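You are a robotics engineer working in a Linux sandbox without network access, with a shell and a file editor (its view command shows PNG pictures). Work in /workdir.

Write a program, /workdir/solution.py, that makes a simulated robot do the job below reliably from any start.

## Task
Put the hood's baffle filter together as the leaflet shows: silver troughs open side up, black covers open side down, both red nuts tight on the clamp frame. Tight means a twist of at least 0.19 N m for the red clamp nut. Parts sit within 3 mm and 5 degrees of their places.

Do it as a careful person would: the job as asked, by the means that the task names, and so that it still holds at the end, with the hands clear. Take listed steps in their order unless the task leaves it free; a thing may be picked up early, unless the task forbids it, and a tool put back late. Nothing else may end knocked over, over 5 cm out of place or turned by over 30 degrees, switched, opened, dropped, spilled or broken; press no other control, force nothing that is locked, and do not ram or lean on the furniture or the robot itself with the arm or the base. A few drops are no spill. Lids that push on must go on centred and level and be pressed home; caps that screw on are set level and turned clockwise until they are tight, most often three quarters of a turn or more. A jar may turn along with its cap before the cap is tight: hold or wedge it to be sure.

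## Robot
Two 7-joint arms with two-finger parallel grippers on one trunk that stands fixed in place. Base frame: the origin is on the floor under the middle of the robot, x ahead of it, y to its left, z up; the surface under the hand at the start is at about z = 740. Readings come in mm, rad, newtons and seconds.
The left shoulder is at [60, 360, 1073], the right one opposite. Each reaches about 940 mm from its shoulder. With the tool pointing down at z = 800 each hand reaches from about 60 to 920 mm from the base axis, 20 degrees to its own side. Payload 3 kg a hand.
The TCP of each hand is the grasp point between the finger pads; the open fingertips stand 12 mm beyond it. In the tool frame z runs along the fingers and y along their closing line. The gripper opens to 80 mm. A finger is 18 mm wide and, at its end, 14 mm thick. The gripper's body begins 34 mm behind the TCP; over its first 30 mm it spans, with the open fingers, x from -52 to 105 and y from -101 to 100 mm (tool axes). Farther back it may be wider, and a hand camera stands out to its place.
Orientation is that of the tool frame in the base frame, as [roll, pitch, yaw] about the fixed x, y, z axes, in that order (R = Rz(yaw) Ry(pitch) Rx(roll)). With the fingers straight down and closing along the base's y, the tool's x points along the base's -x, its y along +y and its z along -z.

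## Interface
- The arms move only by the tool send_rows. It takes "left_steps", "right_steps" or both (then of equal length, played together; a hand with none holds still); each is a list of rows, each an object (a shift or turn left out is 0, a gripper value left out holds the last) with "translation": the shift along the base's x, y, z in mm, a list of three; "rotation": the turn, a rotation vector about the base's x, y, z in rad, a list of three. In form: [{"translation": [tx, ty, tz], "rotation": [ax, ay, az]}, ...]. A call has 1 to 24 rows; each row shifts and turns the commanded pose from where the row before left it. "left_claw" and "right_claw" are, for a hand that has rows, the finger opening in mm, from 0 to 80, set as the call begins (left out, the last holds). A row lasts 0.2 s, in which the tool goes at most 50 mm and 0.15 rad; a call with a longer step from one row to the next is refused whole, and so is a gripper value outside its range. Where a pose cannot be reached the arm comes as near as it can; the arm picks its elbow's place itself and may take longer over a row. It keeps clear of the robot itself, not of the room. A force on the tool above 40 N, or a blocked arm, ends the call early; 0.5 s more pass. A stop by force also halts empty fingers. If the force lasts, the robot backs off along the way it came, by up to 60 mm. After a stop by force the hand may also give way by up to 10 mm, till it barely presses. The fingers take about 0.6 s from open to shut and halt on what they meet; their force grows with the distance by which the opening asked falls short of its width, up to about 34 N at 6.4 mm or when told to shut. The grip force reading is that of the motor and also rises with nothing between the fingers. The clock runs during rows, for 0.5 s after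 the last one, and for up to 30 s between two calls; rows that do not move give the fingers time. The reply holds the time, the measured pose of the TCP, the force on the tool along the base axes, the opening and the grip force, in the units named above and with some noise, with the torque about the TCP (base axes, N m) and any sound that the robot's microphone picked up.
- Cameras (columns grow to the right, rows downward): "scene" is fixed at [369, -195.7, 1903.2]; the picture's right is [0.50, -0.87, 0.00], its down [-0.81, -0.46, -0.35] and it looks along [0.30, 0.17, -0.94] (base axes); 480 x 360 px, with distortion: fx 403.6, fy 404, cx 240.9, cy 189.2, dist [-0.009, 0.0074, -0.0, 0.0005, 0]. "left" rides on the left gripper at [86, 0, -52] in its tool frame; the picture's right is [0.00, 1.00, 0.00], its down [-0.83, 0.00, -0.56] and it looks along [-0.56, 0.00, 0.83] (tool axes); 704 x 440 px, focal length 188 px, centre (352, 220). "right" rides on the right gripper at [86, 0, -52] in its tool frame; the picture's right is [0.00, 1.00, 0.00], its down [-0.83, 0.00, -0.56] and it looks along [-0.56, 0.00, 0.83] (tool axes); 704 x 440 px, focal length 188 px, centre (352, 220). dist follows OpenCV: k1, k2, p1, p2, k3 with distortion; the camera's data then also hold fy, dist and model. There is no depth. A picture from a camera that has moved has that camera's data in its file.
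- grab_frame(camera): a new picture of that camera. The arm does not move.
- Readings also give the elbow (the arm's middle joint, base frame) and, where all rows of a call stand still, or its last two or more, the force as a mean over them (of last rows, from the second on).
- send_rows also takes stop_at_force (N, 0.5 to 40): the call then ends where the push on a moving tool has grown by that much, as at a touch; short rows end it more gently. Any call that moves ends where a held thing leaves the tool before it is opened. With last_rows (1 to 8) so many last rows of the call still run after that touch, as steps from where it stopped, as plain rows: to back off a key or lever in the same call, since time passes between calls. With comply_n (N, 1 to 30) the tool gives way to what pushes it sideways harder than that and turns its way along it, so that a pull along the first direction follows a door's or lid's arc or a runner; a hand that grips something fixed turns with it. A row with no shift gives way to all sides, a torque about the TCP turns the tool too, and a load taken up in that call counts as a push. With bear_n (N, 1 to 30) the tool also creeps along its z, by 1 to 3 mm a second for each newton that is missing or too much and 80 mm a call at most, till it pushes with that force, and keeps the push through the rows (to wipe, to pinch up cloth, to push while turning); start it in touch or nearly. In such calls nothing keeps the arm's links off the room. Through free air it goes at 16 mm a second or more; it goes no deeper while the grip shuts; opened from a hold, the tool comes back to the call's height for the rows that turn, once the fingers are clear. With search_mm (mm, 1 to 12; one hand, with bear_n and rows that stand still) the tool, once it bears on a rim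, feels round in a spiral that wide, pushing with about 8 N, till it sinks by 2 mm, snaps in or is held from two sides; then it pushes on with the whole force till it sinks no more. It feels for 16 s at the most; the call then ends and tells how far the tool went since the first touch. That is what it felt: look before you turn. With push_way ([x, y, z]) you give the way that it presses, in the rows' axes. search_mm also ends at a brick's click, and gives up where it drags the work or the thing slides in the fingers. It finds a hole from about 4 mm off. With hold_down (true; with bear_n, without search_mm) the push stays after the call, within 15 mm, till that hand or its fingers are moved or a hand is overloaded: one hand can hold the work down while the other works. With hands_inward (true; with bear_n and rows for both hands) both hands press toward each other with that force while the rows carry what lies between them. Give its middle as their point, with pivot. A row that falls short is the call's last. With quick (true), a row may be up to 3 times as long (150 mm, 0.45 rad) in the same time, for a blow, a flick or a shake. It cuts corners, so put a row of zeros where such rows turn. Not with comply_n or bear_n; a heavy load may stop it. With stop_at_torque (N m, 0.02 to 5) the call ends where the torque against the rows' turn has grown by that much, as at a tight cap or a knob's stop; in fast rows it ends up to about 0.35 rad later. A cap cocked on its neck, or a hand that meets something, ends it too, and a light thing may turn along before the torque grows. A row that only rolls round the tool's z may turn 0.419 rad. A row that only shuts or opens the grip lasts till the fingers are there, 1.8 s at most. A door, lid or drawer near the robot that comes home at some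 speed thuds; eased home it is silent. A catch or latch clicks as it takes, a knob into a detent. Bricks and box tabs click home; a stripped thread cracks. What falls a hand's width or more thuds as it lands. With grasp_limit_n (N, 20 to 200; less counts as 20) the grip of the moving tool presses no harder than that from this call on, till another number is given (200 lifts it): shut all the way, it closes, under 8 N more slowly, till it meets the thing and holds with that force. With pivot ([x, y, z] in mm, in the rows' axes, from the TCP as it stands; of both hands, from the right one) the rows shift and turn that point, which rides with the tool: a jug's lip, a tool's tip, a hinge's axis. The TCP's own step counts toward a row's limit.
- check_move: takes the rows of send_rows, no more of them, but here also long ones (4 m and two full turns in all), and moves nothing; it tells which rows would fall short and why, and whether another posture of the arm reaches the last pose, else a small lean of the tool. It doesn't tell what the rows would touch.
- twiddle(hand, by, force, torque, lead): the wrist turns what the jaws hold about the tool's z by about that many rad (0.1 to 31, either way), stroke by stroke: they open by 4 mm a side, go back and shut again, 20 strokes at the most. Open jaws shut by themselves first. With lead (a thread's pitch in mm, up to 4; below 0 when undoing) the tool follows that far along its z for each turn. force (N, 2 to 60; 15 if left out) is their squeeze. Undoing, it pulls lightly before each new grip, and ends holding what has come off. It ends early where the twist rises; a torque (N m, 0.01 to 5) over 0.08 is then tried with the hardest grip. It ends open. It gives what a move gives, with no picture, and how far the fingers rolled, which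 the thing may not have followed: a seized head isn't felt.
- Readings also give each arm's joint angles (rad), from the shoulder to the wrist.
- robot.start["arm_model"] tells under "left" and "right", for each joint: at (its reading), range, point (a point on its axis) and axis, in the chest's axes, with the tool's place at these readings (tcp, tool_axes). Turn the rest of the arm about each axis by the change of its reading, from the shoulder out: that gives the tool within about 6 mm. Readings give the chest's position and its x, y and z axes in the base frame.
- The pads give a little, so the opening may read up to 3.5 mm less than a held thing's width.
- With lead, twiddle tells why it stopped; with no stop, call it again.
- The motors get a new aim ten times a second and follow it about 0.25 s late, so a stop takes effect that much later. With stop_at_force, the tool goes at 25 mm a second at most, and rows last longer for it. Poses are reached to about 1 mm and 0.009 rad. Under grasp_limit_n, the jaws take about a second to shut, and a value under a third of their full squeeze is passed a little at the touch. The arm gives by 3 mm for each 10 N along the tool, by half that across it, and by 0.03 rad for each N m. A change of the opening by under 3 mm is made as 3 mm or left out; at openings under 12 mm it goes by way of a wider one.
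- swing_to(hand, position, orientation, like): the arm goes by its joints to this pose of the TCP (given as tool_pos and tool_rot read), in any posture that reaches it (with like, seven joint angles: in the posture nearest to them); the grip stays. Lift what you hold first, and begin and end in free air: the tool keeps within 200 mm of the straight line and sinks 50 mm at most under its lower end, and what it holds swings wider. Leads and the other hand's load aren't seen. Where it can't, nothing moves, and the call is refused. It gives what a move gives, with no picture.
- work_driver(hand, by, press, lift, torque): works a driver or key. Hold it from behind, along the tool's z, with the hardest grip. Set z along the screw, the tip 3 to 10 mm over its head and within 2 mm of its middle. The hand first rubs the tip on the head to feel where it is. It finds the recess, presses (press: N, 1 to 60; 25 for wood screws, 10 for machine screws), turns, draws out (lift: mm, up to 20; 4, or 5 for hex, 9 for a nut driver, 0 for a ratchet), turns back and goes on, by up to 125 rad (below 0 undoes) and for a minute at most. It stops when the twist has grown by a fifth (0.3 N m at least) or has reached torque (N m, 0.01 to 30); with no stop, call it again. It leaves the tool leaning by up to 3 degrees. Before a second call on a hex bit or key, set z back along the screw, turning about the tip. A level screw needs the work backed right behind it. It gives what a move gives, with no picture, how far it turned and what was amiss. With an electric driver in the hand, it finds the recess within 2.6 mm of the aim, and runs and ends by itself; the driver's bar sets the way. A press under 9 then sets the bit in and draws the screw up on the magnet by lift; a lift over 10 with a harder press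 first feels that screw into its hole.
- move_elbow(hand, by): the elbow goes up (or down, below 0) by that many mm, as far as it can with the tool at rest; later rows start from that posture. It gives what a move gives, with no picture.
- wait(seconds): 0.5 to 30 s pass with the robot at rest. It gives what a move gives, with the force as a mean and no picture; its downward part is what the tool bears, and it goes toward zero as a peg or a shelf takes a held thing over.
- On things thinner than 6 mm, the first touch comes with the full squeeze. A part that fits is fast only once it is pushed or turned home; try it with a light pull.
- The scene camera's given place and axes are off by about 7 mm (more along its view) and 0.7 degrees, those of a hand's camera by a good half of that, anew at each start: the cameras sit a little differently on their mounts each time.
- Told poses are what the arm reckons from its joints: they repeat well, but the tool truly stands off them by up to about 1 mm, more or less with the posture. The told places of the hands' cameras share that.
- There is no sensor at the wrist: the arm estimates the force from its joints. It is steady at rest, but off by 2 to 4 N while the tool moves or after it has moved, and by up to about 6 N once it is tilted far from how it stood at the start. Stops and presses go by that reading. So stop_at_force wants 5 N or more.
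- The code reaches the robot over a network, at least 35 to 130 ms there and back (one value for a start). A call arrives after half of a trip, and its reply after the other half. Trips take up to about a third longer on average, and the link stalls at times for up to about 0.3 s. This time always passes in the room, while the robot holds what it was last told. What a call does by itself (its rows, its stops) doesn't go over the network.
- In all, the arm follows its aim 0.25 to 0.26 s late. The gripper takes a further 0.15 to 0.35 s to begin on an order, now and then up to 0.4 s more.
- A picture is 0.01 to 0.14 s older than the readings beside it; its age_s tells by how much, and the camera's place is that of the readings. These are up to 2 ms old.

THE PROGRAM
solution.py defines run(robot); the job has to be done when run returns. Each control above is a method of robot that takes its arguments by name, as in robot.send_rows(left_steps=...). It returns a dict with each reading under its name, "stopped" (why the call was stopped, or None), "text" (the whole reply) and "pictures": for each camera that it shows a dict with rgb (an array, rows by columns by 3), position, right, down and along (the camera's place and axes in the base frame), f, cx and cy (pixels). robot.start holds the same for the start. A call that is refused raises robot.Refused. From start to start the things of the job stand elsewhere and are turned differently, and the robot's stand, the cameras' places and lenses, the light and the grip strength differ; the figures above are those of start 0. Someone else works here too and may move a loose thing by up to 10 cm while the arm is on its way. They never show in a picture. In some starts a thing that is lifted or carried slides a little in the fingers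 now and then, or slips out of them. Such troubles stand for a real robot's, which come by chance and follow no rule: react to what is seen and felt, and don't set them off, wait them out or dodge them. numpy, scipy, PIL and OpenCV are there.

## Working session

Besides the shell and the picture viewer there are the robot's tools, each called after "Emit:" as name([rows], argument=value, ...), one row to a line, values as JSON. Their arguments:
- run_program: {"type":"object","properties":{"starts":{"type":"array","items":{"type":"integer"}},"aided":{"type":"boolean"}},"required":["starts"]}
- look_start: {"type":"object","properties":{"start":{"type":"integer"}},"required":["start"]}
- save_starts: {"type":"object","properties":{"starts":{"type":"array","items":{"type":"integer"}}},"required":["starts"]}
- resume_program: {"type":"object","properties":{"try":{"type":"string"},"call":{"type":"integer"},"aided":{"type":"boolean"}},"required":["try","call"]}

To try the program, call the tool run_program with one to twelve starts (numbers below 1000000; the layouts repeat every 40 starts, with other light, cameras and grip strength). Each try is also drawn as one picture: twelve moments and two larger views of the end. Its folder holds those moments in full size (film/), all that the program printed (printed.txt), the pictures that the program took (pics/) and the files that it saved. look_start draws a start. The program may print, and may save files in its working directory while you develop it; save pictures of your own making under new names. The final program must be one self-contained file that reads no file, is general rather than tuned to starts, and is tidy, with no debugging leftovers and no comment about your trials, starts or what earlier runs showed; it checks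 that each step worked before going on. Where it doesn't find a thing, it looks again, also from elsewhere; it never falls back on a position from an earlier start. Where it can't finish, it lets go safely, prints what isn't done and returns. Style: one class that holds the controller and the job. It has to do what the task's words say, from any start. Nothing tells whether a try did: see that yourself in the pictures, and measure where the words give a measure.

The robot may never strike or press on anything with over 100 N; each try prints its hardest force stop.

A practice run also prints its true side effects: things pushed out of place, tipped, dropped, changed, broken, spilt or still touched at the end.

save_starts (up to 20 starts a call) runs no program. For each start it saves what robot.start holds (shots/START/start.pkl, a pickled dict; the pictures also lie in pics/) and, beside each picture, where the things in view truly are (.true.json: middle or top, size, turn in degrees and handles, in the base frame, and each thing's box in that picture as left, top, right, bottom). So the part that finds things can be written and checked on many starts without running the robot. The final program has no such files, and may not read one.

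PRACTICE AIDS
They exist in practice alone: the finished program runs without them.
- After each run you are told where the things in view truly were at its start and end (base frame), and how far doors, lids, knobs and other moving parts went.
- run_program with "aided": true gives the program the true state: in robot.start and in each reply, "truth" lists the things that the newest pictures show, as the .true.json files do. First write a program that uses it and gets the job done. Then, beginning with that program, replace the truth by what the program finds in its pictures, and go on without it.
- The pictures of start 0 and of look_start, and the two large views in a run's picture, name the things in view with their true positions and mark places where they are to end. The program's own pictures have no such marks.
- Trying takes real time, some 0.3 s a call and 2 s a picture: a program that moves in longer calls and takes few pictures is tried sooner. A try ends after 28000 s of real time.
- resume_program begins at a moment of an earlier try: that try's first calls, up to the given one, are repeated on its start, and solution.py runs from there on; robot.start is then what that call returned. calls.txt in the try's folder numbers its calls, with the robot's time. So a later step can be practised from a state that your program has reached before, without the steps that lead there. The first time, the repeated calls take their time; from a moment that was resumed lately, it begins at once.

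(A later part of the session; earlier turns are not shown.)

```bash
cd /workdir && sed -n 680,1200p core.py
```

```text
                    return plan
        raise RuntimeError('cannot bring the frame within reach')

    def vantage(self, hand, point, turn):
        """A pose from which the hand looks down at the point, turned by so much from straight out."""
        out = point - SHOULDER[hand][:2]
        for back in range(0, 400, 15):
            x, y = point - back * out / np.linalg.norm(out)
            T = pose(x, y, LOOK_HEIGHT, np.arctan2(out[1], out[0]) + turn) @ DOWN
            if all(self.can_go(hand, T @ pose(yaw=k * np.pi / 4), 10) or not -3 < self.wrist_roll(hand, T @ pose(yaw=k * np.pi / 4)) < 1.5 for k in range(8)):
                return T
        raise RuntimeError('cannot look at the frame with the %s hand' % hand)

    # ------------------------------------------------------------------ moving

    def call(self, control, **arguments):
        """Uses a control of the robot. Returns why it was stopped, or None."""
        reply = getattr(self.robot, control)(**arguments)
        self.state.update(reply)
        return reply['stopped']

    def tool(self, hand):
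        return pose(*self.state[hand + '_tool_pos'], *self.state[hand + '_tool_rot'][::-1])

    def opening(self, hand):
        return self.state[hand + '_opening']

    def holding(self):
        hold = HOLDS[self.held.part.kind]
        return self.opening(self.held.hand) > 0.5 * hold.width

    def follow(self, paths, claw=None, **options):
        """Sends the hands through lists of poses, a row each. Returns why they were stopped, or None."""
        for first in range(0, max(map(len, paths.values())), 24):
            arguments = dict(options)
            for hand, path in paths.items():
                arguments[hand + '_steps'] = rows = []
                for T in path[first:first + 24]:
                    turn = Rotation.from_matrix(T[:3, :3] @ self.aim[hand][:3, :3].T).as_rotvec()
                    rows.append({'translation': (T - self.aim[hand])[:3, 3].tolist(), 'rotation': turn.tolist()})
                    self.aim[hand] = T
                if claw is not None:
                    arguments[hand + '_claw'] = claw
            stopped = self.call('send_rows', **arguments)
            if 'out of reach' in self.state['text']:
                stopped = stopped or 'out of reach'
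            if stopped or 'bear_n' in options:
                self.aim.update({hand: self.tool(hand) for hand in paths})
            if stopped:
                return stopped
        return None

    def course(self, hand, start, goal):
        """Start and change of the six numbers of a move, the wrist turning the way that it has room for."""
        a, b = unpack(start @ DOWN), unpack(goal @ DOWN)
        change = b - a
        swing = np.diff([np.arctan2(p[1] - SHOULDER[hand][1], p[0] - SHOULDER[hand][0]) for p in (a, b)])[0]
        change[3] = wrap(change[3])
        roll = self.wrist_roll(hand, start)
        roll += 2 * np.pi * np.round((self.state[hand + '_joint angles'][6] - roll) / (2 * np.pi)) * (start is self.aim[hand])
        if abs(change[3]) > 0.3:
            change[3] = swing + SIDE[hand] * (self.wrist_roll(hand, goal) - roll)
        return a, change

    def glide(self, goals, step=45, claw=None, **options):
        """Moves the hands straight to their goals, easing into them."""
        courses = {hand: self.course(hand, self.aim[hand], goal) for hand, goal in goals.items()}
        rows = max(max(np.linalg.norm(d[:3]) / step, abs(d[3:]).sum() / min(0.14, step / 250)) for _, d in courses.values())
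        ease = max(0.0, 1 - 0.12 / max(rows, 1e-6))
        shares = [*np.linspace(0, ease, int(rows) + 2)[1:], 1, 1]
        stopped = self.follow({hand: [pose(*(a + share * d)) @ DOWN for share in shares] for hand, (a, d) in courses.items()}, claw, **options)
        return stopped

    def travel(self, hand, goal, claw=None):
        """Goes to the goal over the parts, turning where the hand and its load keep clear of walls and leaflet."""
        if not self.held:
            self.rise(hand)
            self.unwind(hand)
        points = GRIPPER
        if self.held:
            points = np.vstack([points, carry(self.held.T, wire(SHAPES[self.held.part.kind].hull, 25))])
        start, routes = self.aim[hand], []
        for share, inward in itertools.product((0.5, 0, 1), (0, 50, 100, 160)):
            via = start[:3, 3] * (1 - share) + goal[:3, 3] * share
            way = np.array([560, 60 * SIDE[hand], via[2]]) - via
            via = via + way * min(1, inward / (np.linalg.norm(way) + 1))
            routes.append([pose(*via - T[:3, 3]) @ T for T in (start, goal)] + [goal])

        def tightest(route):
            legs = [self.course(hand, A, B) for A, B in zip([start, *route], route)]
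            return min(self.room(carry(pose(*(a + share * d)) @ DOWN, points)) for a, d in legs for share in np.linspace(0, 1, 13))

        enough = min(12, self.room(carry(start, points)), self.room(carry(goal, points))) - 2
        for T in max([[goal], *routes], key=lambda route: min(tightest(route), enough)):
            if self.glide({hand: T}, step=25 if self.held else 45, claw=claw):
                return

    def rise(self, hand):
        """Lifts the empty hand straight up to where it clears all parts."""
        if self.aim[hand][2, 3] < LOOK_HEIGHT - 25:
            self.glide({hand: raised(self.aim[hand], LOOK_HEIGHT - self.aim[hand][2, 3])}, step=25)

    def unwind(self, hand):
        """Brings the elbow back over the line from shoulder to hand, where it keeps off the wall."""
        joints, T = list(self.state[hand + '_joint angles']), self.tool(hand)
        if abs(joints[2]) > 0.3 and T[2, 2] < -0.99 and self.leaflet is not None and self.room(carry(T, GRIPPER)) > 40:
            x, y = T[:2, 3] - SHOULDER[hand][:2]
            joints[0], joints[2], joints[4] = -SIDE[hand] * np.arctan2(y, x), 0, 0
            try:
                self.call('swing_to', hand=hand, position=self.state[hand + '_tool_pos'],
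                          orientation=self.state[hand + '_tool_rot'], like=joints)
            except self.robot.Refused:
                return
            self.aim[hand] = self.tool(hand)

    def use(self, hand):
        """Makes this the working hand, or none, with the other one parked high."""
        if self.active not in (None, hand):
            self.travel(self.active, PARK[self.active])
        self.active = hand

    def settle(self, hand, goal, tolerance):
        """Corrects the pose by the readings. The arm ignores tiny steps, so each correction goes up and back."""
        marks = np.array([[90.0, 0, 10], [-90.0, 0, 10]])
        for attempt in range(7):
            error = carry(goal, marks) - carry(self.tool(hand), marks)
            if abs(error[:, :2]).max() < tolerance and abs(error[:, 2]).max() < tolerance + 0.6:
                return
            change = unpack(inv(self.tool(hand)) @ goal)
            far = abs(error).max() > 3
            T = self.aim[hand] @ pose(*change * (1 if far else 0.8 if attempt == 0 else 0.5))
            if far:
                self.glide({hand: T}, step=15)
            else:
                self.follow({hand: [raised(T, 6) @ pose(yaw=-0.04), T, T]})

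    def lower(self, hand, goal, straight=False):
        """Goes down gently to the goal's height. Returns why it was stopped, or None."""
        drop = goal[2, 3] - self.tool(hand)[2, 3]
        n = int(abs(drop) / 5) + 1
        return self.follow({hand: [raised(self.aim[hand], drop * min(k + 1, n) / n) for k in range(n + 1)]}, stop_at_force=7)

    def bear(self, hand, force, rows=1, shift=(0, 0, 0), **options):
        """Presses down with this force while the hand shifts by so much a row."""
        path = [pose(*np.multiply(shift, k + 1)) @ self.aim[hand] for k in range(rows)]
        return self.follow({hand: path}, bear_n=force, push_way=[0, 0, -1], **options)

    def grip(self, hand, opening):
        self.follow({hand: [self.aim[hand]]}, claw=opening)

    def roll_room(self, hand, way):
        """How far the hand can still turn clockwise (way 1) or back (way -1), with its sign."""
        joint = self.state[hand + '_joint angles'][6]
        return way * 1.13 * max(0.0, 1.65 - joint if way * SIDE[hand] < 0 else joint + 2.9)

    def roll(self, hand, angle, step=0.41, **options):
        """Turns the hand clockwise about its own axis."""
        n = int(abs(angle) / step) + 1
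        return self.follow({hand: [self.aim[hand] @ pose(yaw=angle * (k + 1) / n) for k in range(n)]}, **options)

    # ------------------------------------------------------------------ seeing

    def look(self, hand):
        self.call('grab_frame', camera=hand)
        return self.make_view(hand, self.state['pictures'][hand], self.tool(hand), self.opening(hand))

    def make_view(self, hand, picture, tool, opening):
        """A picture made ready for measuring, with the hand's own fingers masked out."""
        told = pose(*picture['position'])
        told[:3, :3] = Rotation.from_matrix(np.array([picture['right'], picture['down'], picture['along']]).T).as_matrix()
        rgb = picture['rgb'].astype(np.float32)
        log = np.log(cv2.GaussianBlur(rgb, (0, 0), 0.8) + 8)
        root = cv2.GaussianBlur(np.sqrt(rgb / 255), (0, 0), 0.6)
        grey = root.mean(2, keepdims=True)
        view = SimpleNamespace(hand=hand, told=told, tool=tool, f=picture['f'], centre=np.array([picture['cx'], picture['cy']]),
                               tone=grey + 2.5 * cv2.GaussianBlur(root - grey, (0, 0), 0.7), gaps=None, light=log.mean(2),
                               green=log[..., 1] - (log[..., 0] + log[..., 2]) / 2, red=log[..., 0] - log[..., 1])
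        own = np.zeros(rgb.shape[:2], np.uint8)
        for box in finger_boxes(opening):
            pixels = self.project(view, carry(tool, corners(box)))[0]
            cv2.fillConvexPoly(own, cv2.convexHull(pixels.round().astype(np.int32)), 1)
        own[388:] = 1
        view.clear = 1 - cv2.dilate(own, np.ones((29, 29) if (self.mount[hand] == np.eye(4)).all() else (7, 7), np.uint8))
        return view

    def camera(self, view):
        return view.told @ self.mount[view.hand]

    def project(self, view, points, camera=None):
        """Pixels and depths of points."""
        camera = self.camera(view) if camera is None else camera
        local = (points - camera[:3, 3]) @ camera[:3, :3]
        depth = np.maximum(local[..., 2], 1e-3)
        return np.clip(local[..., :2] / depth[..., None] * view.f + view.centre, -9999, 9999), depth

    @staticmethod
    def read(image, pixels, how=cv2.INTER_LINEAR):
        """The image at the pixels (a 2-D array of them), and zero outside it."""
        return cv2.remap(image, pixels.astype(np.float32), None, how)

    def top_map(self, views):
        """The table from above: where it is not bare green mat, where it is red, and how light it is."""
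        X, Y = np.meshgrid(MAP_X, MAP_Y, indexing='ij')
        grid = np.dstack([X, Y, np.full(X.shape, TABLE + 8)])
        middle = (abs(X - 620) < 280) & (abs(Y) < 430)
        total, sums = np.zeros(X.shape), np.zeros((3,) + X.shape)
        for view in views:
            pixels = self.project(view, grid)[0]
            ray = grid - self.camera(view)[:3, 3]
            far = np.linalg.norm(ray, axis=2)
            seen = (self.read(view.clear, pixels, cv2.INTER_NEAREST) > 0) & (-ray[..., 2] > 0.35 * far)
            green, light = self.read(view.green, pixels), self.read(view.light, pixels)
            level = self.mat_green.setdefault(view.hand, np.percentile(green[seen & middle], 60))
            weight = seen * (ray[..., 2] / far) ** 4 * (300 / far) ** 2
            total += weight
            sums += weight * np.array([np.clip((level - green - 0.025) / 0.05, 0, 1),
                                       np.clip(self.read(view.red, pixels) / 0.3 - 0.7, 0, 1),
                                       light - np.median(light[seen & middle])])
        taken, red, light = (sums / (total + 1e-9)).astype(np.float32)
        return SimpleNamespace(seen=total > 0, taken=taken, red=red, light=light)

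    @staticmethod
    def footprint(points, origin, size):
        """The cells under sets of corners, in a map of that size whose first cell lies at origin."""
        mask = np.zeros(size, np.uint8)
        for box in points:
            cells = (box[:, :2] - origin) / CELL
            cv2.fillConvexPoly(mask, cv2.convexHull((cells[:, ::-1] * 16).round().astype(np.int32)), 1, shift=4)
        return mask

    def cells(self, T, half_x, half_y):
        """The map's cells in a rectangle about T."""
        points = carry(T, corners(np.array([[-half_x, -half_y, 0], [half_x, half_y, 0]])))
        return self.footprint([points], [MAP_X[0], MAP_Y[0]], (len(MAP_X), len(MAP_Y))) > 0

    def spot(self, image, allowed, boxes, yaws):
        """Score and pose at which the outline of the boxes (sets of corners) stands out best in the map."""
        half = int(np.linalg.norm(boxes[..., :2], axis=-1).max() / CELL) + 8
        best = (-1.0, None)
        for yaw in yaws:
            inner = self.footprint(carry(pose(yaw=yaw), boxes), -half * CELL, (2 * half + 1,) * 2)
            away = cv2.distanceTransform(1 - inner, cv2.DIST_L2, 3) * CELL
            outer = (away > 4) & (away < 17)
            score = cv2.filter2D(image, -1, (inner / inner.sum() - outer / outer.sum()).astype(np.float32)) * allowed
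            i, j = np.unravel_index(score.argmax(), score.shape)
            if score[i, j] > best[0]:
                best = (score[i, j], pose(MAP_X[i], MAP_Y[j], TABLE, yaw))
        return best

    def read_map(self, top):
        """Notes the mat's borders, the leaflet, the frame and the loose parts."""
        def solid(boxes, T=np.eye(4)):
            return np.array([carry(T, corners(box)) for box in boxes])

        bare = (top.taken < 0.5) & top.seen
        right, left = MAP_Y[longest_run(bare[(MAP_X > 330) & (MAP_X < 1000)].mean(0) > 0.25)]
        near, back = MAP_X[longest_run(bare[:, (MAP_Y > -450) & (MAP_Y < 500)].mean(1) > 0.25)]
        self.mat = SimpleNamespace(left=left, right=right, near=near, back=back)
        free = np.outer((MAP_X > near + 6) & (MAP_X < back - 6), (MAP_Y > right + 6) & (MAP_Y < left - 6))
        self.leaflet = self.spot(top.taken * free, free, solid(mirrored((-96, 96, -210, 210, 0, 1))), np.radians(np.arange(-15, 16)))[1]
        free &= ~self.cells(self.leaflet @ pose(100), 200, 218)
        half_turn = np.radians(np.arange(0, 180, 3))
        self.parts = [part for part in self.parts if part.seat is not None]

        def note(kind, T):
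            self.parts.append(SimpleNamespace(kind=kind, T=T, seat=None))

        def wanted(kind):
            return sum(kind == seat[0] for seat in SEATS) - sum(kind == part.kind for part in self.parts)

        if wanted('clamp'):
            score, T = self.spot(top.taken * free, free, solid(SHAPES['clamp'].boxes), half_turn)
            if score > 0.5:
                note('clamp', T)
                free &= ~self.cells(T, 124, 104)
        inside = [solid(SHAPES[part.kind].boxes, inv(self.frame.T) @ part.T) for part in self.parts if part.seat is not None]
        yaws = heading(self.frame.T) + np.radians(np.arange(-60, 61, 3)) if inside else half_turn
        score, T = self.spot(top.taken * free, free, np.vstack([solid(SHAPES['frame'].boxes), *inside]), yaws)
        if score < 0.3:
            raise RuntimeError('cannot find the frame')
        self.frame = self.frame or SimpleNamespace(kind='frame', T=T, seat=None)
        self.move_frame(T)
        free &= ~self.cells(T, 126, 106)
        while wanted('nut'):
            score, T = self.spot(top.red * free, free, solid(SHAPES['nut'].boxes), [0])
            if score < 0.25:
                break
            note('nut', T)
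            free &= ~self.cells(T, 22, 22)
        for _ in range(wanted('trough') + wanted('cover')):
            score, T = self.spot(top.taken * free, free, solid(mirrored((-86, 86, -20, 20, 0, 1))), half_turn)
            if score < 0.5:
                break
            length = 220 * (top.taken * free)[self.cells(T, 110, 14)].mean()
            dark = -0.4 - np.median(top.light[self.cells(T, 70, 14)])
            note('cover' if (length - 164) / 20 + dark / 0.5 > 0 else 'trough', T)
            free &= ~self.cells(T, 95, 24)

    def find(self, view, part):
        """Measures a lying part anew. False if it is not near where it was."""
        if part is self.frame:
            return self.find_frame(view, 16)
        others, level = self.others(part), part.T[2, 3] < TABLE + 3
        turn = {} if part.kind == 'nut' else {'yaw': 10}
        T = self.search(view, part.kind, part.T, others, 2, x=22, y=18, **turn) if level else part.T
        T = self.search(view, part.kind, T, others, 0.6, x=3, y=3, **{name: 3 for name in turn})
        T, share = self.refine([view], part.kind, T, others, (FLAT[:5] + [5 if turn else 0.01]) if level else FREE)
        if share > 0.4:
            part.T = T
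        return share > 0.4

    def find_frame(self, view, span):
        """Measures the frame anew, by the clamp once that lies on it. False if it is not near where it was."""
        body = next((part for part in self.parts if part.kind == 'clamp' and part.seat is not None), self.frame)
        others, T = self.others(body), body.T
        if span > 4:
            T = self.search(view, body.kind, T, others, 2, x=span, y=span, yaw=span / 2)
            T = self.search(view, body.kind, T, others, 0.6, x=2, y=2, yaw=2)
        T, share = self.refine([view], body.kind, T, others, FLAT if span > 4 else np.minimum(FLAT, 0.5))
        if share > 0.35:
            self.move_frame(T @ inv(body.T) @ self.frame.T)
        return share > 0.35

    def find_held(self, view):
        """Measures how the part sits in the fingers; it can only slide and tip between them."""
        part = self.held.part
        T = view.tool @ self.held.T
        if part.kind == 'nut':
            T = self.search(view, 'nut', T, [], 0.7, x=6, z=6)
            T, share = self.refine([view], 'nut', T, [], [2, 1, 2, 0.01, 0.01, 0.01])
        else:
            T = self.search(view, part.kind, T, [], 1.0, x=12, z=7, pitch=16)
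            T, share = self.refine([view], part.kind, T, [], [3, 1, 2, 0.7, 2, 1])
        if share > 0.35:
            self.held.T, part.T = inv(view.tool) @ T, T
        return share > 0.35

    def find_on_stud(self, view, nut):
        """Measures the place and height of a nut on its stud."""
        T = self.search(view, 'nut', nut.T, [], 0.7, x=4, y=4, z=4)
        T, share = self.refine([view], 'nut', T, [], [1, 1, 2, 0.01, 0.01, 0.01])
        if share > 0.4:
            nut.T = T
        return share > 0.4

    @staticmethod
    def edge_gaps(view):
        """For eight directions of the normal, each pixel's distance to the nearest such edge."""
        if view.gaps is None:
            gx, gy = (cv2.Sobel(view.tone, -1, *d) / 8 for d in ((1, 0), (0, 1)))
            xx, xy, yy = (cv2.GaussianBlur((a * b).sum(2), (0, 0), 1.2) for a, b in ((gx, gx), (gx, gy), (gy, gy)))
            normal = np.arctan2(2 * xy, xx - yy) / 2
            cos, sin = np.cos(normal), np.sin(normal)
            slope = np.linalg.norm(gx * cos[..., None] + gy * sin[..., None], axis=2) * 4000
            floor = max(60, 3 * np.median(slope))
            edges = cv2.Canny((slope * cos).astype(np.int16), (slope * sin).astype(np.int16), floor, 1.8 * floor, L2gradient=True) > 0
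            masks = [edges & (abs(wrap(normal - k * np.pi / 8, np.pi)) < 0.33) for k in range(8)]
            view.gaps = np.array([cv2.distanceTransform(1 - mask.astype(np.uint8), cv2.DIST_L2, 5) for mask in masks])
        return view.gaps

    @staticmethod
    def blocked(boxes, T, points, eye):
        """Which points the boxes at pose T hide from the eye."""
        start, eye = carry(inv(T), points), carry(inv(T), eye[None])
        ray = eye - start + 1e-9
        a = (boxes[:, 0] + 0.05 - start[:, None]) / ray[:, None]
        b = (boxes[:, 1] - 0.05 - start[:, None]) / ray[:, None]
        enter, leave = np.minimum(a, b).max(2), np.maximum(a, b).min(2)
        return ((enter < leave) & (leave > 1e-3) & (enter < 1)).any(1)

    def outline(self, view, kind, T, others):
        """The shape's edge points that the view shows, with their pixels, normals and pixels per mm."""
        form = SHAPES[kind]
        points = carry(T, form.points)
        pixels, depth = self.project(view, points)
        shown = np.flatnonzero(self.read(view.clear, pixels[None], cv2.INTER_NEAREST)[0])
        eye = self.camera(view)[:3, 3]
        for other, place in [(kind, T), *others]:
            shown = shown[~self.blocked(SHAPES[other].boxes, place, points[shown], eye)]
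        way = self.project(view, points[shown] + form.ways[shown] @ T[:3, :3].T)[0] - pixels[shown]
        length = np.linalg.norm(way, axis=1) + 1e-9
        return SimpleNamespace(points=form.points[shown], pixels=pixels[shown], normals=way[:, ::-1] * [-1, 1] / length[:, None],
                               scale=view.f / depth[shown], weight=np.minimum(3 * length, 3), axis=abs(form.ways[shown]).argmax(1))

    def match(self, view, kind, poses, others, slack):
        """For each pose, the share of the outline that lies within about slack mm of an edge."""
        line = self.outline(view, kind, poses[len(poses) // 2], others)
        if len(line.points) < 12:
            return np.zeros(len(poses))
        keep = np.random.default_rng(0).permutation(len(line.points))[:400]
        way = np.round(np.arctan2(line.normals[keep, 1], line.normals[keep, 0]) / (np.pi / 8)).astype(int) % 8
        reach = np.maximum(slack * line.scale[keep], 1.0)
        gaps, scores = self.edge_gaps(view), []
        for first in range(0, len(poses), 2000):
            pixels = self.project(view, carry(poses[first:first + 2000], line.points[keep]))[0]
            u, v = np.moveaxis(np.clip(pixels + 0.5, 0, np.array(gaps.shape[:0:-1]) - 1).astype(int), -1, 0)
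            scores.append(np.exp(-0.5 * (gaps[way, v, u] / reach) ** 2).mean(1))
        return np.concatenate(scores)

    def search(self, view, kind, T, others, step, **spans):
        """The best of a grid of poses about T, along its own axes. Turns count in mm at the shape's rim."""
        x, y, _ = SHAPES[kind].size
        levers = {'yaw': x, 'pitch': x, 'roll': y}
        axes = [np.arange(-int(span / step), int(span / step) + 1) * step / levers.get(name, 1) for name, span in spans.items()]
        poses = T @ pose(**dict(zip(spans, (axis.ravel() for axis in np.meshgrid(*axes)))))
        return poses[self.match(view, kind, poses, others, 0.7 * step).argmax()]

    def edge_offsets(self, view, line, reach):
        """How far along its normal each point of the outline has its edge, and whether it has one."""
        steps = np.arange(-reach - 1, reach + 1.01, 0.25)
        across = line.pixels[:, None] + steps[:, None] * line.normals[:, None]
        along = (line.normals[:, ::-1] * [-1, 1])[:, None]
        profile = sum(self.read(view.tone, across + k * along, cv2.INTER_CUBIC) for k in (-2, -1, 0, 1, 2)) / 5
        slope = np.linalg.norm(profile[:, 4:] - profile[:, :-4], axis=2)
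        before, here, after, steps = slope[:, :-2], slope[:, 1:-1], slope[:, 2:], steps[3:-3]
        worth = ((here > before) & (here >= after) & (here > 0.022)) * np.sqrt(here) * np.exp(-2 * (steps / reach) ** 2)
        best = (np.arange(len(worth)), worth.argmax(1))
        fine = (before - after)[best] / np.minimum((before - 2 * here + after)[best], -1e-9) / 8
        return steps[best[1]] + np.clip(fine, -0.2, 0.2), worth[best] > 0

    def refine(self, views, kind, T, others, sigma, calibrate=False):
        """Fits the pose, and if asked the camera's mount, to the edges. Returns it with the share of edges met."""
        hand = views[0].hand
        prior = 1 / np.r_[sigma, [4, 4, 4, 1, 1, 1] if calibrate else []] ** 2
        start, mount, x, shares = T, self.mount[hand], np.zeros(12), []
        for reach in (5, 4, 3, 2, 2, 1.5, 1.5):
            H, g, shares = np.diag(prior), -prior * x[:len(prior)], []
            for view in views:
                line = self.outline(view, kind, T, others)
                if len(line.points) < 12:
                    return start, 0.0
                offset, found = self.edge_offsets(view, line, reach)
                moved = [self.project(view, carry(start @ nudge(d[:6]), line.points), view.told @ mount @ nudge(d[6:]))[0]
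                         for d in x + 0.01 * np.eye(12)[:len(prior)]]
                J = ((np.array(moved) - line.pixels) * line.normals).sum(2).T / 0.01
                weight = 0.1 * found * line.weight / (1 + (4 * offset / reach) ** 2)
                H, g = H + J.T @ (J * weight[:, None]), g + J.T @ (weight * offset)
                met = found & (abs(offset) < np.maximum(0.7, 0.4 * line.scale))
                whole = np.average(met, weights=line.weight)
                shares += [whole] + [met[line.axis == k].mean() + 0.25 for k in (0, 1) if (line.axis == k).sum() > 15]
            x[:len(prior)] += np.linalg.solve(H, g)
            T = start @ nudge(x[:6])
            if calibrate:
                self.mount[hand] = mount @ nudge(x[6:])
        return T, min(shares)

    def fit_mount(self, views, frame):
        """Finds how the camera sits on its mount from views of the frame. Returns the frame and the share of edges met."""
        marks, seen = corners(SHAPES['frame'].hull[0]), []
        for view in views:
            T = self.search(view, 'frame', frame, [], 4, x=32, y=32, z=12, yaw=12)
            T = self.search(view, 'frame', T, [], 1.5, x=5, y=5, z=5, yaw=3)
            T = self.refine([view], 'frame', T, [], [5, 5, 5, 1.5, 1.5, 5])[0]
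            seen.append(carry(inv(view.told) @ T, marks))

        def misfit(x):
            wanted = carry(frame @ pose(x[0], x[1], 0, x[2] / 100), marks)
            found = [carry(view.told @ nudge(x[3:]), points) for view, points in zip(views, seen)]
            return np.r_[(found - wanted).ravel(), x[3:] / [4, 4, 4, 1, 1, 1]]

        x = least_squares(misfit, np.zeros(9)).x
        self.mount[views[0].hand] = nudge(x[3:])
        return self.refine(views, 'frame', frame @ pose(x[0], x[1], 0, x[2] / 100), [], FLAT, calibrate=True)


def run(robot):
    Job(robot).run()
```

```bash
cd /workdir && cat plantest.py rooms.py off.py vt.py tr.py
```

```text
from core import *
import core,sys,time,pickle
from tr import truth
from off import txt
from vt import L
K={'filter frame':'frame','silver trough':'trough','black cover':'cover','clamp frame':'clamp','red clamp nut':'nut'}
def job(s):
    d=L(f'shots/{s}/start.pkl'); j=Job(SimpleNamespace(start=d,Refused=ValueError))
    for t in truth(s):
        if t['name'] not in K: continue
        k=K[t['name']]; b=SimpleNamespace(kind=k,T=pose(*t['centre'][:2],740,np.radians(t['yaw']+90*(k in('trough','cover')))),seat=None)
        if k=='frame': j.frame=b
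        else: j.parts.append(b)
    R=pickle.load(open('rooms.pkl','rb')); j.mat,j.leaflet=R[s]
    return j
def sim(j):
    log=[]
    for _ in range(30):
        seat=j.next_seat()
        if seat is None: break
        kind=SEATS[seat][0]
        if not j.seat_hands(seat,j.frame.T):
            p=j.frame_plan(seat); log.append('FRAME%s(%d,%d,ap%d)'%(p.hand[0],*(p.goal-j.frame.T)[:2,3],j.hulls_apart(j.frame,p.goal))); j.move_frame(p.goal); j.active=p.hand; continue
        p=j.direct_plan(seat,j.loose(kind))
        if p:
            tl=np.degrees(np.arccos(-p.grip[2,2])); h=j.release_height(p.part,j.frame.T@p.seat,p.grip)
            log.append(kind[:2]+p.hand[0].upper()+('%d'%abs(p.grip[0,3]) if abs(p.grip[0,3])>15 else '')+('t%d'%round(tl) if tl>1 else '')+('^' if h-p.seat[2,3]>4 else '')); p.part.T=j.frame.T@p.seat; p.part.seat=seat; j.active=p.hand; continue
        p=j.relay_plan(seat)
        if p: log.append('RELAY%st%d'%(p.hand[0],round(np.degrees(np.arccos(-p.grip[2,2]))))); p.part.T=p.goal; j.active=p.hand; continue
        p=j.drag_plan(seat); log.append('DRAG%s(%d,%d,t%d,o%d,ap%d)'%(p.hand[0],*(p.goal-p.start)[:2,3],round(np.degrees(np.arccos(-p.grip[2,2]))),np.hypot(*p.grip[:2,3]),j.hulls_apart(p.part,p.goal))); p.part.T=pose(*0.8*(p.goal-p.start)[:2,3])@p.start; j.active=p.hand
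    return log
if __name__=='__main__':
  for s in map(int,sys.argv[1:]):
    t=time.time()
    try: print(s,' '.join(sim(job(s))),'%.0fs'%(time.time()-t),flush=True)
    except RuntimeError as e: print(s,'FAIL',e,flush=True)
from core import *; from off import *
import pickle
R={}
for s in range(40):
    d=L(f'shots/{s}/start.pkl'); j=Job(SimpleNamespace(start=d))
    V=[j.make_view(h,d['pictures'][h],j.tool(h),80) for h in SIDE]
    if s in STARTS: V=[load(j,f'runs/019_start{s}/s{h}{k}.pkl',H[h]) for k in range(3) for h in 'lr']
    try: j.read_map(j.top_map(V))
    except RuntimeError: pass
    R[s]=(j.mat,j.leaflet); print(s,[int(v) for v in vars(j.mat).values()],unpack(j.leaflet)[[0,1,3]].round(2),len(j.parts),end=' | ',flush=True)
pickle.dump(R,open('rooms.pkl','wb'))
from vt import *
import numpy as np
from scipy.spatial.transform import Rotation
def tool_of(st,h):
    T=np.eye(4); T[:3,:3]=Rotation.from_euler('xyz',st[h+'_tool_rot']).as_matrix(); T[:3,3]=st[h+'_tool_pos']; return T
def load(j,p,h):
    d=L(p); return j.make_view(h,d['pic'],tool_of(d['st'],h),d['st'][h+'_opening'])
STARTS=(2,3,5,15,19,23,24,26,30,31,35,38)
H={'l':'left','r':'right'}
def draw(j,v,items,others=(),s=2,edges=False):
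    from vis import carry
    im=v.rgb.copy()
    if edges: j.edge_gaps(v); im[v.edges]=(0,255,255)
    im[v.clear==0]//=2
    im=cv2.resize(im,None,fx=s,fy=s,interpolation=cv2.INTER_CUBIC)
    for k,T in items:
        for a in j.outline(v,k,T,[o for o in [*items,*others] if o[1] is not T]).pixels: cv2.circle(im,tuple(np.round((a+.5)*s-.5).astype(int)),0 if s<2 else 1,(255,0,0),-1)
    return im[::-1,::-1]
def txt(T):
    e=np.degrees(Rotation.from_matrix(T[:3,:3]).as_euler('xyz')); return '(%.1f %.1f %.1f | y%.2f p%.2f r%.2f)'%(*T[:3,3],e[2],e[1],e[0])
import pickle,cv2,numpy as np,sys
def L(p): return pickle.load(open(p,'rb'))
def mont(ims,cols,out,scale=1):
    ims=[cv2.resize(i,None,fx=scale,fy=scale,interpolation=cv2.INTER_CUBIC) if scale!=1 else i for i in ims]
    H=max(i.shape[0] for i in ims);W=max(i.shape[1] for i in ims)
    ims=[cv2.copyMakeBorder(i if i.ndim==3 else np.dstack([i]*3),0,H-i.shape[0],0,W-i.shape[1],cv2.BORDER_CONSTANT) for i in ims]
    while len(ims)%cols: ims.append(np.zeros_like(ims[0]))
    im=np.vstack([np.hstack(ims[i:i+cols]) for i in range(0,len(ims),cols)])
    cv2.imwrite(out,np.ascontiguousarray(im[...,::-1]))
import json
def truth(s):
    th={}
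    for c in ['scene','right','left']:
        for t in json.load(open(f'shots/{s%40}/pics/000_{c}.true.json'))['things']:
            th[(t['name'],tuple(t['centre']))]=t
    return list(th.values())
```

```bash
cd /workdir && (timeout 550 python plantest.py $(seq 0 2 39) > pt_a.txt 2>&1 & timeout 550 python plantest.py $(seq 1 2 39) > pt_b.txt 2>&1; wait); sort -n pt_a.txt pt_b.txt; cat base2.py | head -80; cat runs/020*/printed.txt | head -40
```

```text
                                                                                                    ~~~~~^^^^^^^^^^^^^^^^^^^^^^^^^^^^^^^^^^^^^
                          ~~~^^^^^^^^
    p=j.drag_plan(seat); log.append('DRAG%s(%d,%d,t%d,o%d,ap%d)'%(p.hand[0],*(p.goal-p.start)[:2,3],round(np.degrees(np.arccos(-p.grip[2,2]))),np.hypot(*p.grip[:2,3]),j.hulls_apart(p.part,p.goal))); p.part.T=pose(*0.8*(p.goal-p.start)[:2,3])@p.start; j.active=p.hand
    try: print(s,' '.join(sim(job(s))),'%.0fs'%(time.time()-t),flush=True)
  File "/workdir/plantest.py", line 30, in sim
  File "/workdir/plantest.py", line 35, in <module>
  p=j.drag_plan(seat); log.append('DRAG%s(%d,%d,t%d,o%d,ap%d)'%(p.hand[0],*(p.goal-p.start)[:2,3],round(np.degrees(np.arccos(-p.grip[2,2]))),np.hypot(*p.grip[:2,3]),j.hulls_apart(p.part,p.goal))); p.part.T=pose(*0.8*(p.goal-p.start)[:2,3])@p.start; j.active=p.hand
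/workdir/plantest.py:30: RuntimeWarning: invalid value encountered in arccos
0 trL trL trL trL40^ coL coL28 DRAGl(-36,-15,t0,o0,ap99) coL^ DRAGr(-36,15,t0,o91,ap17) DRAGr(-36,-15,t0,o91,ap10) DRAGr(40,0,t0,o91,ap33) DRAGr(-36,15,t0,o91,ap13) DRAGr(40,0,t0,o91,ap20) DRAGr(-40,0,t0,o91,ap12) DRAGr(40,0,t0,o91,ap20) DRAGr(-40,0,t0,o91,ap12) DRAGr(40,0,t0,o91,ap20) DRAGr(-40,0,t0,o91,ap12) DRAGr(40,0,t0,o91,ap20) DRAGr(-40,0,t0,o91,ap12) DRAGr(40,0,t0,o91,ap20) DRAGr(-40,0,t0,o91,ap12) DRAGr(40,0,t0,o91,ap20) DRAGr(-40,0,t0,o91,ap12) DRAGr(40,0,t0,o91,ap20) DRAGr(-40,0,t0,o91,ap12) DRAGr(40,0,t0,o91,ap20) DRAGr(-40,0,t0,o91,ap12) DRAGr(40,0,t0,o91,ap20) DRAGr(-40,0,t0,o91,ap12) 14s
Traceback (most recent call last):
ValueError: cannot convert float NaN to integer
1 FAIL cannot bring the frame within reach
2 FAIL cannot bring the frame within reach
3 FAIL cannot get at the next trough
4 trL trL trL DRAGl(-110,45,t32,o30,ap25) trL^ coL coL DRAGl(-34,-83,t8,o0,ap99) coL^ DRAGr(-36,15,t0,o91,ap12) DRAGr(40,0,t0,o91,ap16) DRAGr(-40,0,t0,o91,ap15) DRAGr(40,0,t0,o91,ap16) DRAGr(-40,0,t0,o91,ap15) DRAGr(40,0,t0,o91,ap16) DRAGr(-40,0,t0,o91,ap15) DRAGr(40,0,t0,o91,ap16) DRAGr(-40,0,t0,o91,ap15) DRAGr(40,0,t0,o91,ap16) DRAGr(-40,0,t0,o91,ap15) DRAGr(40,0,t0,o91,ap16) DRAGr(-40,0,t0,o91,ap15) DRAGr(40,0,t0,o91,ap16) DRAGr(-40,0,t0,o91,ap15) DRAGr(40,0,t0,o91,ap16) DRAGr(-40,0,t0,o91,ap15) DRAGr(40,0,t0,o91,ap16) DRAGr(-40,0,t0,o91,ap15) DRAGr(40,0,t0,o91,ap16) DRAGr(-40,0,t0,o91,ap15) 16s
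5 FAIL cannot bring the frame within reach
6 FAIL cannot bring the frame within reach
7 FAIL cannot bring the frame within reach
8 FAIL cannot bring the frame within reach
9 FAIL cannot bring the frame within reach
10 FAIL cannot bring the frame within reach
11 FAIL cannot bring the frame within reach
13 FAIL cannot bring the frame within reach
15 FAIL cannot bring the frame within reach
17 FAIL cannot bring the frame within reach
19 FAIL cannot bring the frame within reach
21 FAIL cannot get at the next trough
23 FAIL cannot bring the frame within reach
25 FAIL cannot bring the frame within reach
27 FAIL cannot bring the frame within reach
29 FAIL cannot bring the frame within reach
31 FAIL cannot get at the next trough
33 FAIL cannot bring the frame within reach
35 FAIL cannot bring the frame within reach
37 FAIL cannot bring the frame within reach
39 FAIL cannot bring the frame within reach
import numpy as np, cv2, pickle, json
from scipy.spatial.transform import Rotation as Rot
def Rz(a): return Rot.from_euler('z',a).as_matrix()
def Ry(a): return Rot.from_euler('y',a).as_matrix()
def Rx(a): return Rot.from_euler('x',a).as_matrix()
DOWN=np.diag([-1.,1,-1]); rad=np.radians
class B:
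    def __init__(s,robot):
        s.r=robot; s.st=dict(robot.start); s.aim={h:s.pose(h) for h in('left','right')}
    def pose(s,h):
        return np.array(s.st[h+'_tool_pos']),Rot.from_euler('xyz',s.st[h+'_tool_rot']).as_matrix()
    def upd(s,o):
        s.st={**s.st,**o}
        for l in o['text'].split('\n'):
            if not l.startswith(('stops so far','left_','right_','chest','clock','right joints','left joints')): print('   >',l)
        return o
    def rows(s,h,rows,claw=None,**kw):
        for i in range(0,len(rows),24):
            a={h+'_steps':[{'translation':list(map(float,t)),'rotation':list(map(float,r))} for t,r in rows[i:i+24]],**kw}
            if claw is not None: a[h+'_claw']=claw
            o=s.upd(s.r.send_rows(**a))
            p,R=s.aim[h]
            for t,r in rows[i:i+24]: p=p+t; R=Rot.from_rotvec(r).as_matrix()@R
            s.aim[h]=(p,R)
            if o['stopped']: s.aim[h]=s.pose(h); break
        return o
    def go(s,h,p,R=None,step=45,rs=0.14,claw=None,**kw):
        p0,R0=s.aim[h]
        if R is None: R=R0
        p=np.array(p,float); rv=Rot.from_matrix(R@R0.T).as_rotvec()
        D=np.linalg.norm(p-p0); A=np.linalg.norm(rv)
        last=min(1,4/max(D,1e-6),0.03/max(A,1e-6))
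        n=max(1,int(np.ceil(max(D/step,A/rs)))); fr=[1/n]*n
        if last<.6 and step>10:
            n=max(1,int(np.ceil(max(D/step,A/rs)*(1-last)))); fr=[(1-last)/n]*n+[last]
        o=s.rows(h,[((p-p0)*f,rv*f) for f in fr],claw,**kw)
        p1,R1=s.pose(h)
        print(h,'go',p.round(1),'err',(p1-p).round(1),(1000*Rot.from_matrix(R1@R.T).as_rotvec()).round(),'F',s.st[h+'_contact_force'],s.st[h+'_opening'],s.st[h+'_grip_force'],'t',s.st['clock'])
        return o
    def grip(s,h,w,**kw):
        s.upd(s.r.send_rows(**{h+'_steps':[{}],h+'_claw':w},**kw))
        print('grip',w,s.st[h+'_opening'],s.st[h+'_grip_force'],s.st[h+'_tool_pos'],'t',s.st['clock'])
    def shot(s,h,name):
        o=s.r.grab_frame(camera=h); s.st={**s.st,**o}
        pic=o['pictures'][h]
        pickle.dump({'pic':pic,'st':{k:v for k,v in s.st.items() if k not in('pictures',)}},open(name+'.pkl','wb'))
        return pic
    def truth(s,*names):
        print('   T',[(t['name'][-5:],t['centre'],t['yaw'],t['tilt']) for t in s.st.get('truth',[]) if t['name'] in names])
   > left hand out of reach, approached as far as the arm can: row 9 (row 9: the arm would meet the other arm; short by 12.0 mm and 0.052 rad)
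left go [630. -60. 860.] err [-80.5 149.4  58.7] [ -0.   2. 748.] F [-0.2, -0.7, 1.0] 80.2 0.1 t 3.1
left go [630. -60. 860.] err [-80.4 149.5  59.2] [ -4.  -4. 750.] F [0.7, 0.3, 0.9] 80.2 0.1 t 6.7
   > the left wrist leant on something, up to 31 N
   > stopped in row 7 (right hand): the force on the tool passed its limit at 40 N (the readings are from after the stop) (hand on the other arm); the commanded pose is now the measured one
left go [630. -60. 860.] err [-87.7 139.6  58.7] [ 64. -81.  -4.] F [1.5, 2.3, 0.6] 80.2 0.0 t 8.7
   > the left wrist leant on something, up to 14 N
left go [640. 300. 860.] err [-1.2 -3.3  1.1] [ 5. 27. 12.] F [0.1, -0.8, -0.1] 80.2 0.1 t 11.1
## wound [638.8, 296.7, 861.1] [-3.14, -0.027, 2.892] [0.052, 0.419, 0.058, 2.082, -0.04, 0.668, -0.113] [263.0, 345.1, 1327.9] 11.1
   > left hand out of reach, approached as far as the arm can: row 1
## elbow up [638.7, 296.4, 861.2] [-3.14, -0.025, 2.894] [0.052, 0.417, 0.058, 2.082, -0.04, 0.667, -0.11] [262.9, 344.1, 1327.9] 12.0
left go [640. 300. 870.] err [-1.5 -3.7  0.9] [ 5. 25. 14.] F [1.6, -0.4, -0.7] 80.2 0.0 t 12.9
## after [638.5, 296.3, 870.9] [-3.14, -0.025, 2.894] [0.052, 0.398, 0.058, 2.084, -0.038, 0.686, -0.112] [258.1, 344.6, 1332.0] 12.9
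   > left hand out of reach, approached as far as the arm can: row 6 (row 6: the arm would meet the other arm; short by 24.0 mm and 0.105 rad)
left go [630. -60. 860.] err [  4.5 201.4   6.6] [ 30.   5. 958.] F [-0.1, -1.3, 1.2] 80.2 0.1 t 14.7
left go [630. -60. 860.] err [  5.  202.1   6.7] [ -6.  29. 958.] F [0.2, -0.2, 1.7] 80.2 0.0 t 17.5
left go [630. -60. 860.] err [  4.8 202.4   6.4] [-36.   6. 967.] F [-1.0, -1.4, 0.6] 80.2 0.2 t 20.3
left go [640. 300. 860.] err [  4.8 202.9   6.8] [ -3.  31. 958.] F [-2.1, -2.1, 1.4] 80.2 0.0 t 22.9
## wound [644.8, 502.9, 866.8] [3.138, -0.03, -2.445] [-0.033, 0.464, -0.215, 1.998, 0.162, 0.723, 0.347] [272.9, 385.1, 1319.1] 22.9
## swing [644.9, 502.9, 866.6] [3.139, -0.03, -2.442] [0.106, 0.485, -0.36, 1.995, 0.265, 0.735, 0.281] [277.0, 366.0, 1316.9] 24.0
left go [640. 300. 870.] err [-0.5 -0.2  0.1] [ 1.  1. -0.] F [0.5, -1.3, 0.6] 80.2 0.0 t 25.9
## after [639.5, 299.8, 870.1] [3.138, -0.03, -2.442] [0.41, 0.419, -0.314, 2.079, 0.227, 0.696, 0.642] [254.0, 302.9, 1330.1] 25.9
left go [ 520.  380. 1230.] err [-0.6  0.4  0.8] [-0. -2. -6.] F [-0.7, -3.1, 0.9] 80.2 0.1 t 28.5
## park [519.4, 380.4, 1230.8] [3.142, 0.002, 3.136] [0.419, -0.344, -0.384, 1.997, -0.127, 1.464, 0.063] [41.0, 401.9, 1396.1] 28.5
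left go [640. 300. 870.] err [-0.4 -0.4  0. ] [ 2. -0. -4.] F [-1.2, -1.1, -0.3] 80.2 0.0 t 31.1
## after [639.6, 299.6, 870.0] [3.14, 0.0, 3.138] [0.431, 0.415, -0.328, 2.096, 0.211, 0.661, -0.044] [252.0, 301.1, 1331.0] 31.1
left go [400. 380. 860.] err [-0.8 -0.5  0.6] [-0. -3. -4.] F [0.2, -0.4, 0.3] 80.2 0.0 t 33.1
## near [399.2, 379.5, 860.6] [3.142, 0.003, 3.138] [0.34, -0.15, -0.447, 2.915, -0.183, 0.365, 0.065] [96.0, 385.0, 1397.1] 33.1
left go [400. 380. 860.] err [-0.1  0.2  0.6] [ 4. -1. -5.] F [0.3, -0.5, 0.8] 80.2 0.0 t 35.3
## near+ [399.9, 380.2, 860.6] [3.14, 0.004, -2.147] [0.197, -0.141, -0.286, 2.913, -0.122, 0.367, 1.023] [97.9, 376.1, 1397.0] 35.3
left go [400. 380. 860.] err [-0.4  0.1  0.7] [-3.  0. -6.] F [-2.0, -0.7, 0.4] 80.2 0.0 t 39.1
## near- [399.6, 380.1, 860.7] [-3.14, 0.002, 2.136] [0.489, -0.162, -0.616, 2.909, -0.25, 0.375, -0.892] [95.7, 395.1, 1396.0] 39.1
left go [640. 300. 870.] err [-0.5 -0.5  0.3] [-4. -0.  1.] F [-1.2, -0.9, 1.7] 80.2 0.0 t 41.5
## after [639.5, 299.5, 870.3] [-3.138, 0.0, -3.141] [0.623, 0.454, -0.525, 2.089, 0.36, 0.686, -0.14] [249.0, 275.0, 1326.0] 41.5
left go [700. 300. 870.] err [-0.9  0.2  0.7] [ 4. -2. -5.] F [-1.1, -1.8, 1.7] 80.2 0.0 t 44.6
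left go [700. 300. 870.] err [-0.5  0.6  0.2] [ 3. -1. -2.] F [-0.2, -1.1, 0.6] 80.2 0.0 t 47.6
## flip [699.5, 300.6, 870.2] [-3.138, -0.501, 0.038] [0.159, 0.483, -0.12, 2.171, -0.44, -0.007, -2.595] [278.0, 335.2, 1315.0] 47.6
left go [915. 400. 800.] err [-0.7  1.1  1.3] [-3.  1. -3.] F [-1.6, -2.6, 2.8] 80.2 0.1 t 49.6
## far [914.3, 401.1, 801.3] [3.138, -0.499, 0.04] [-0.164, 1.213, 0.18, 1.018, -0.284, 0.429, -3.014] [382.0, 398.1, 1107.9] 49.6
left go [700. 300. 870.] err [-0.7 -0.3  0. ] [ 1. -1. -1.] F [0.2, -0.1, 0.2] 80.2 0.0 t 51.6
```

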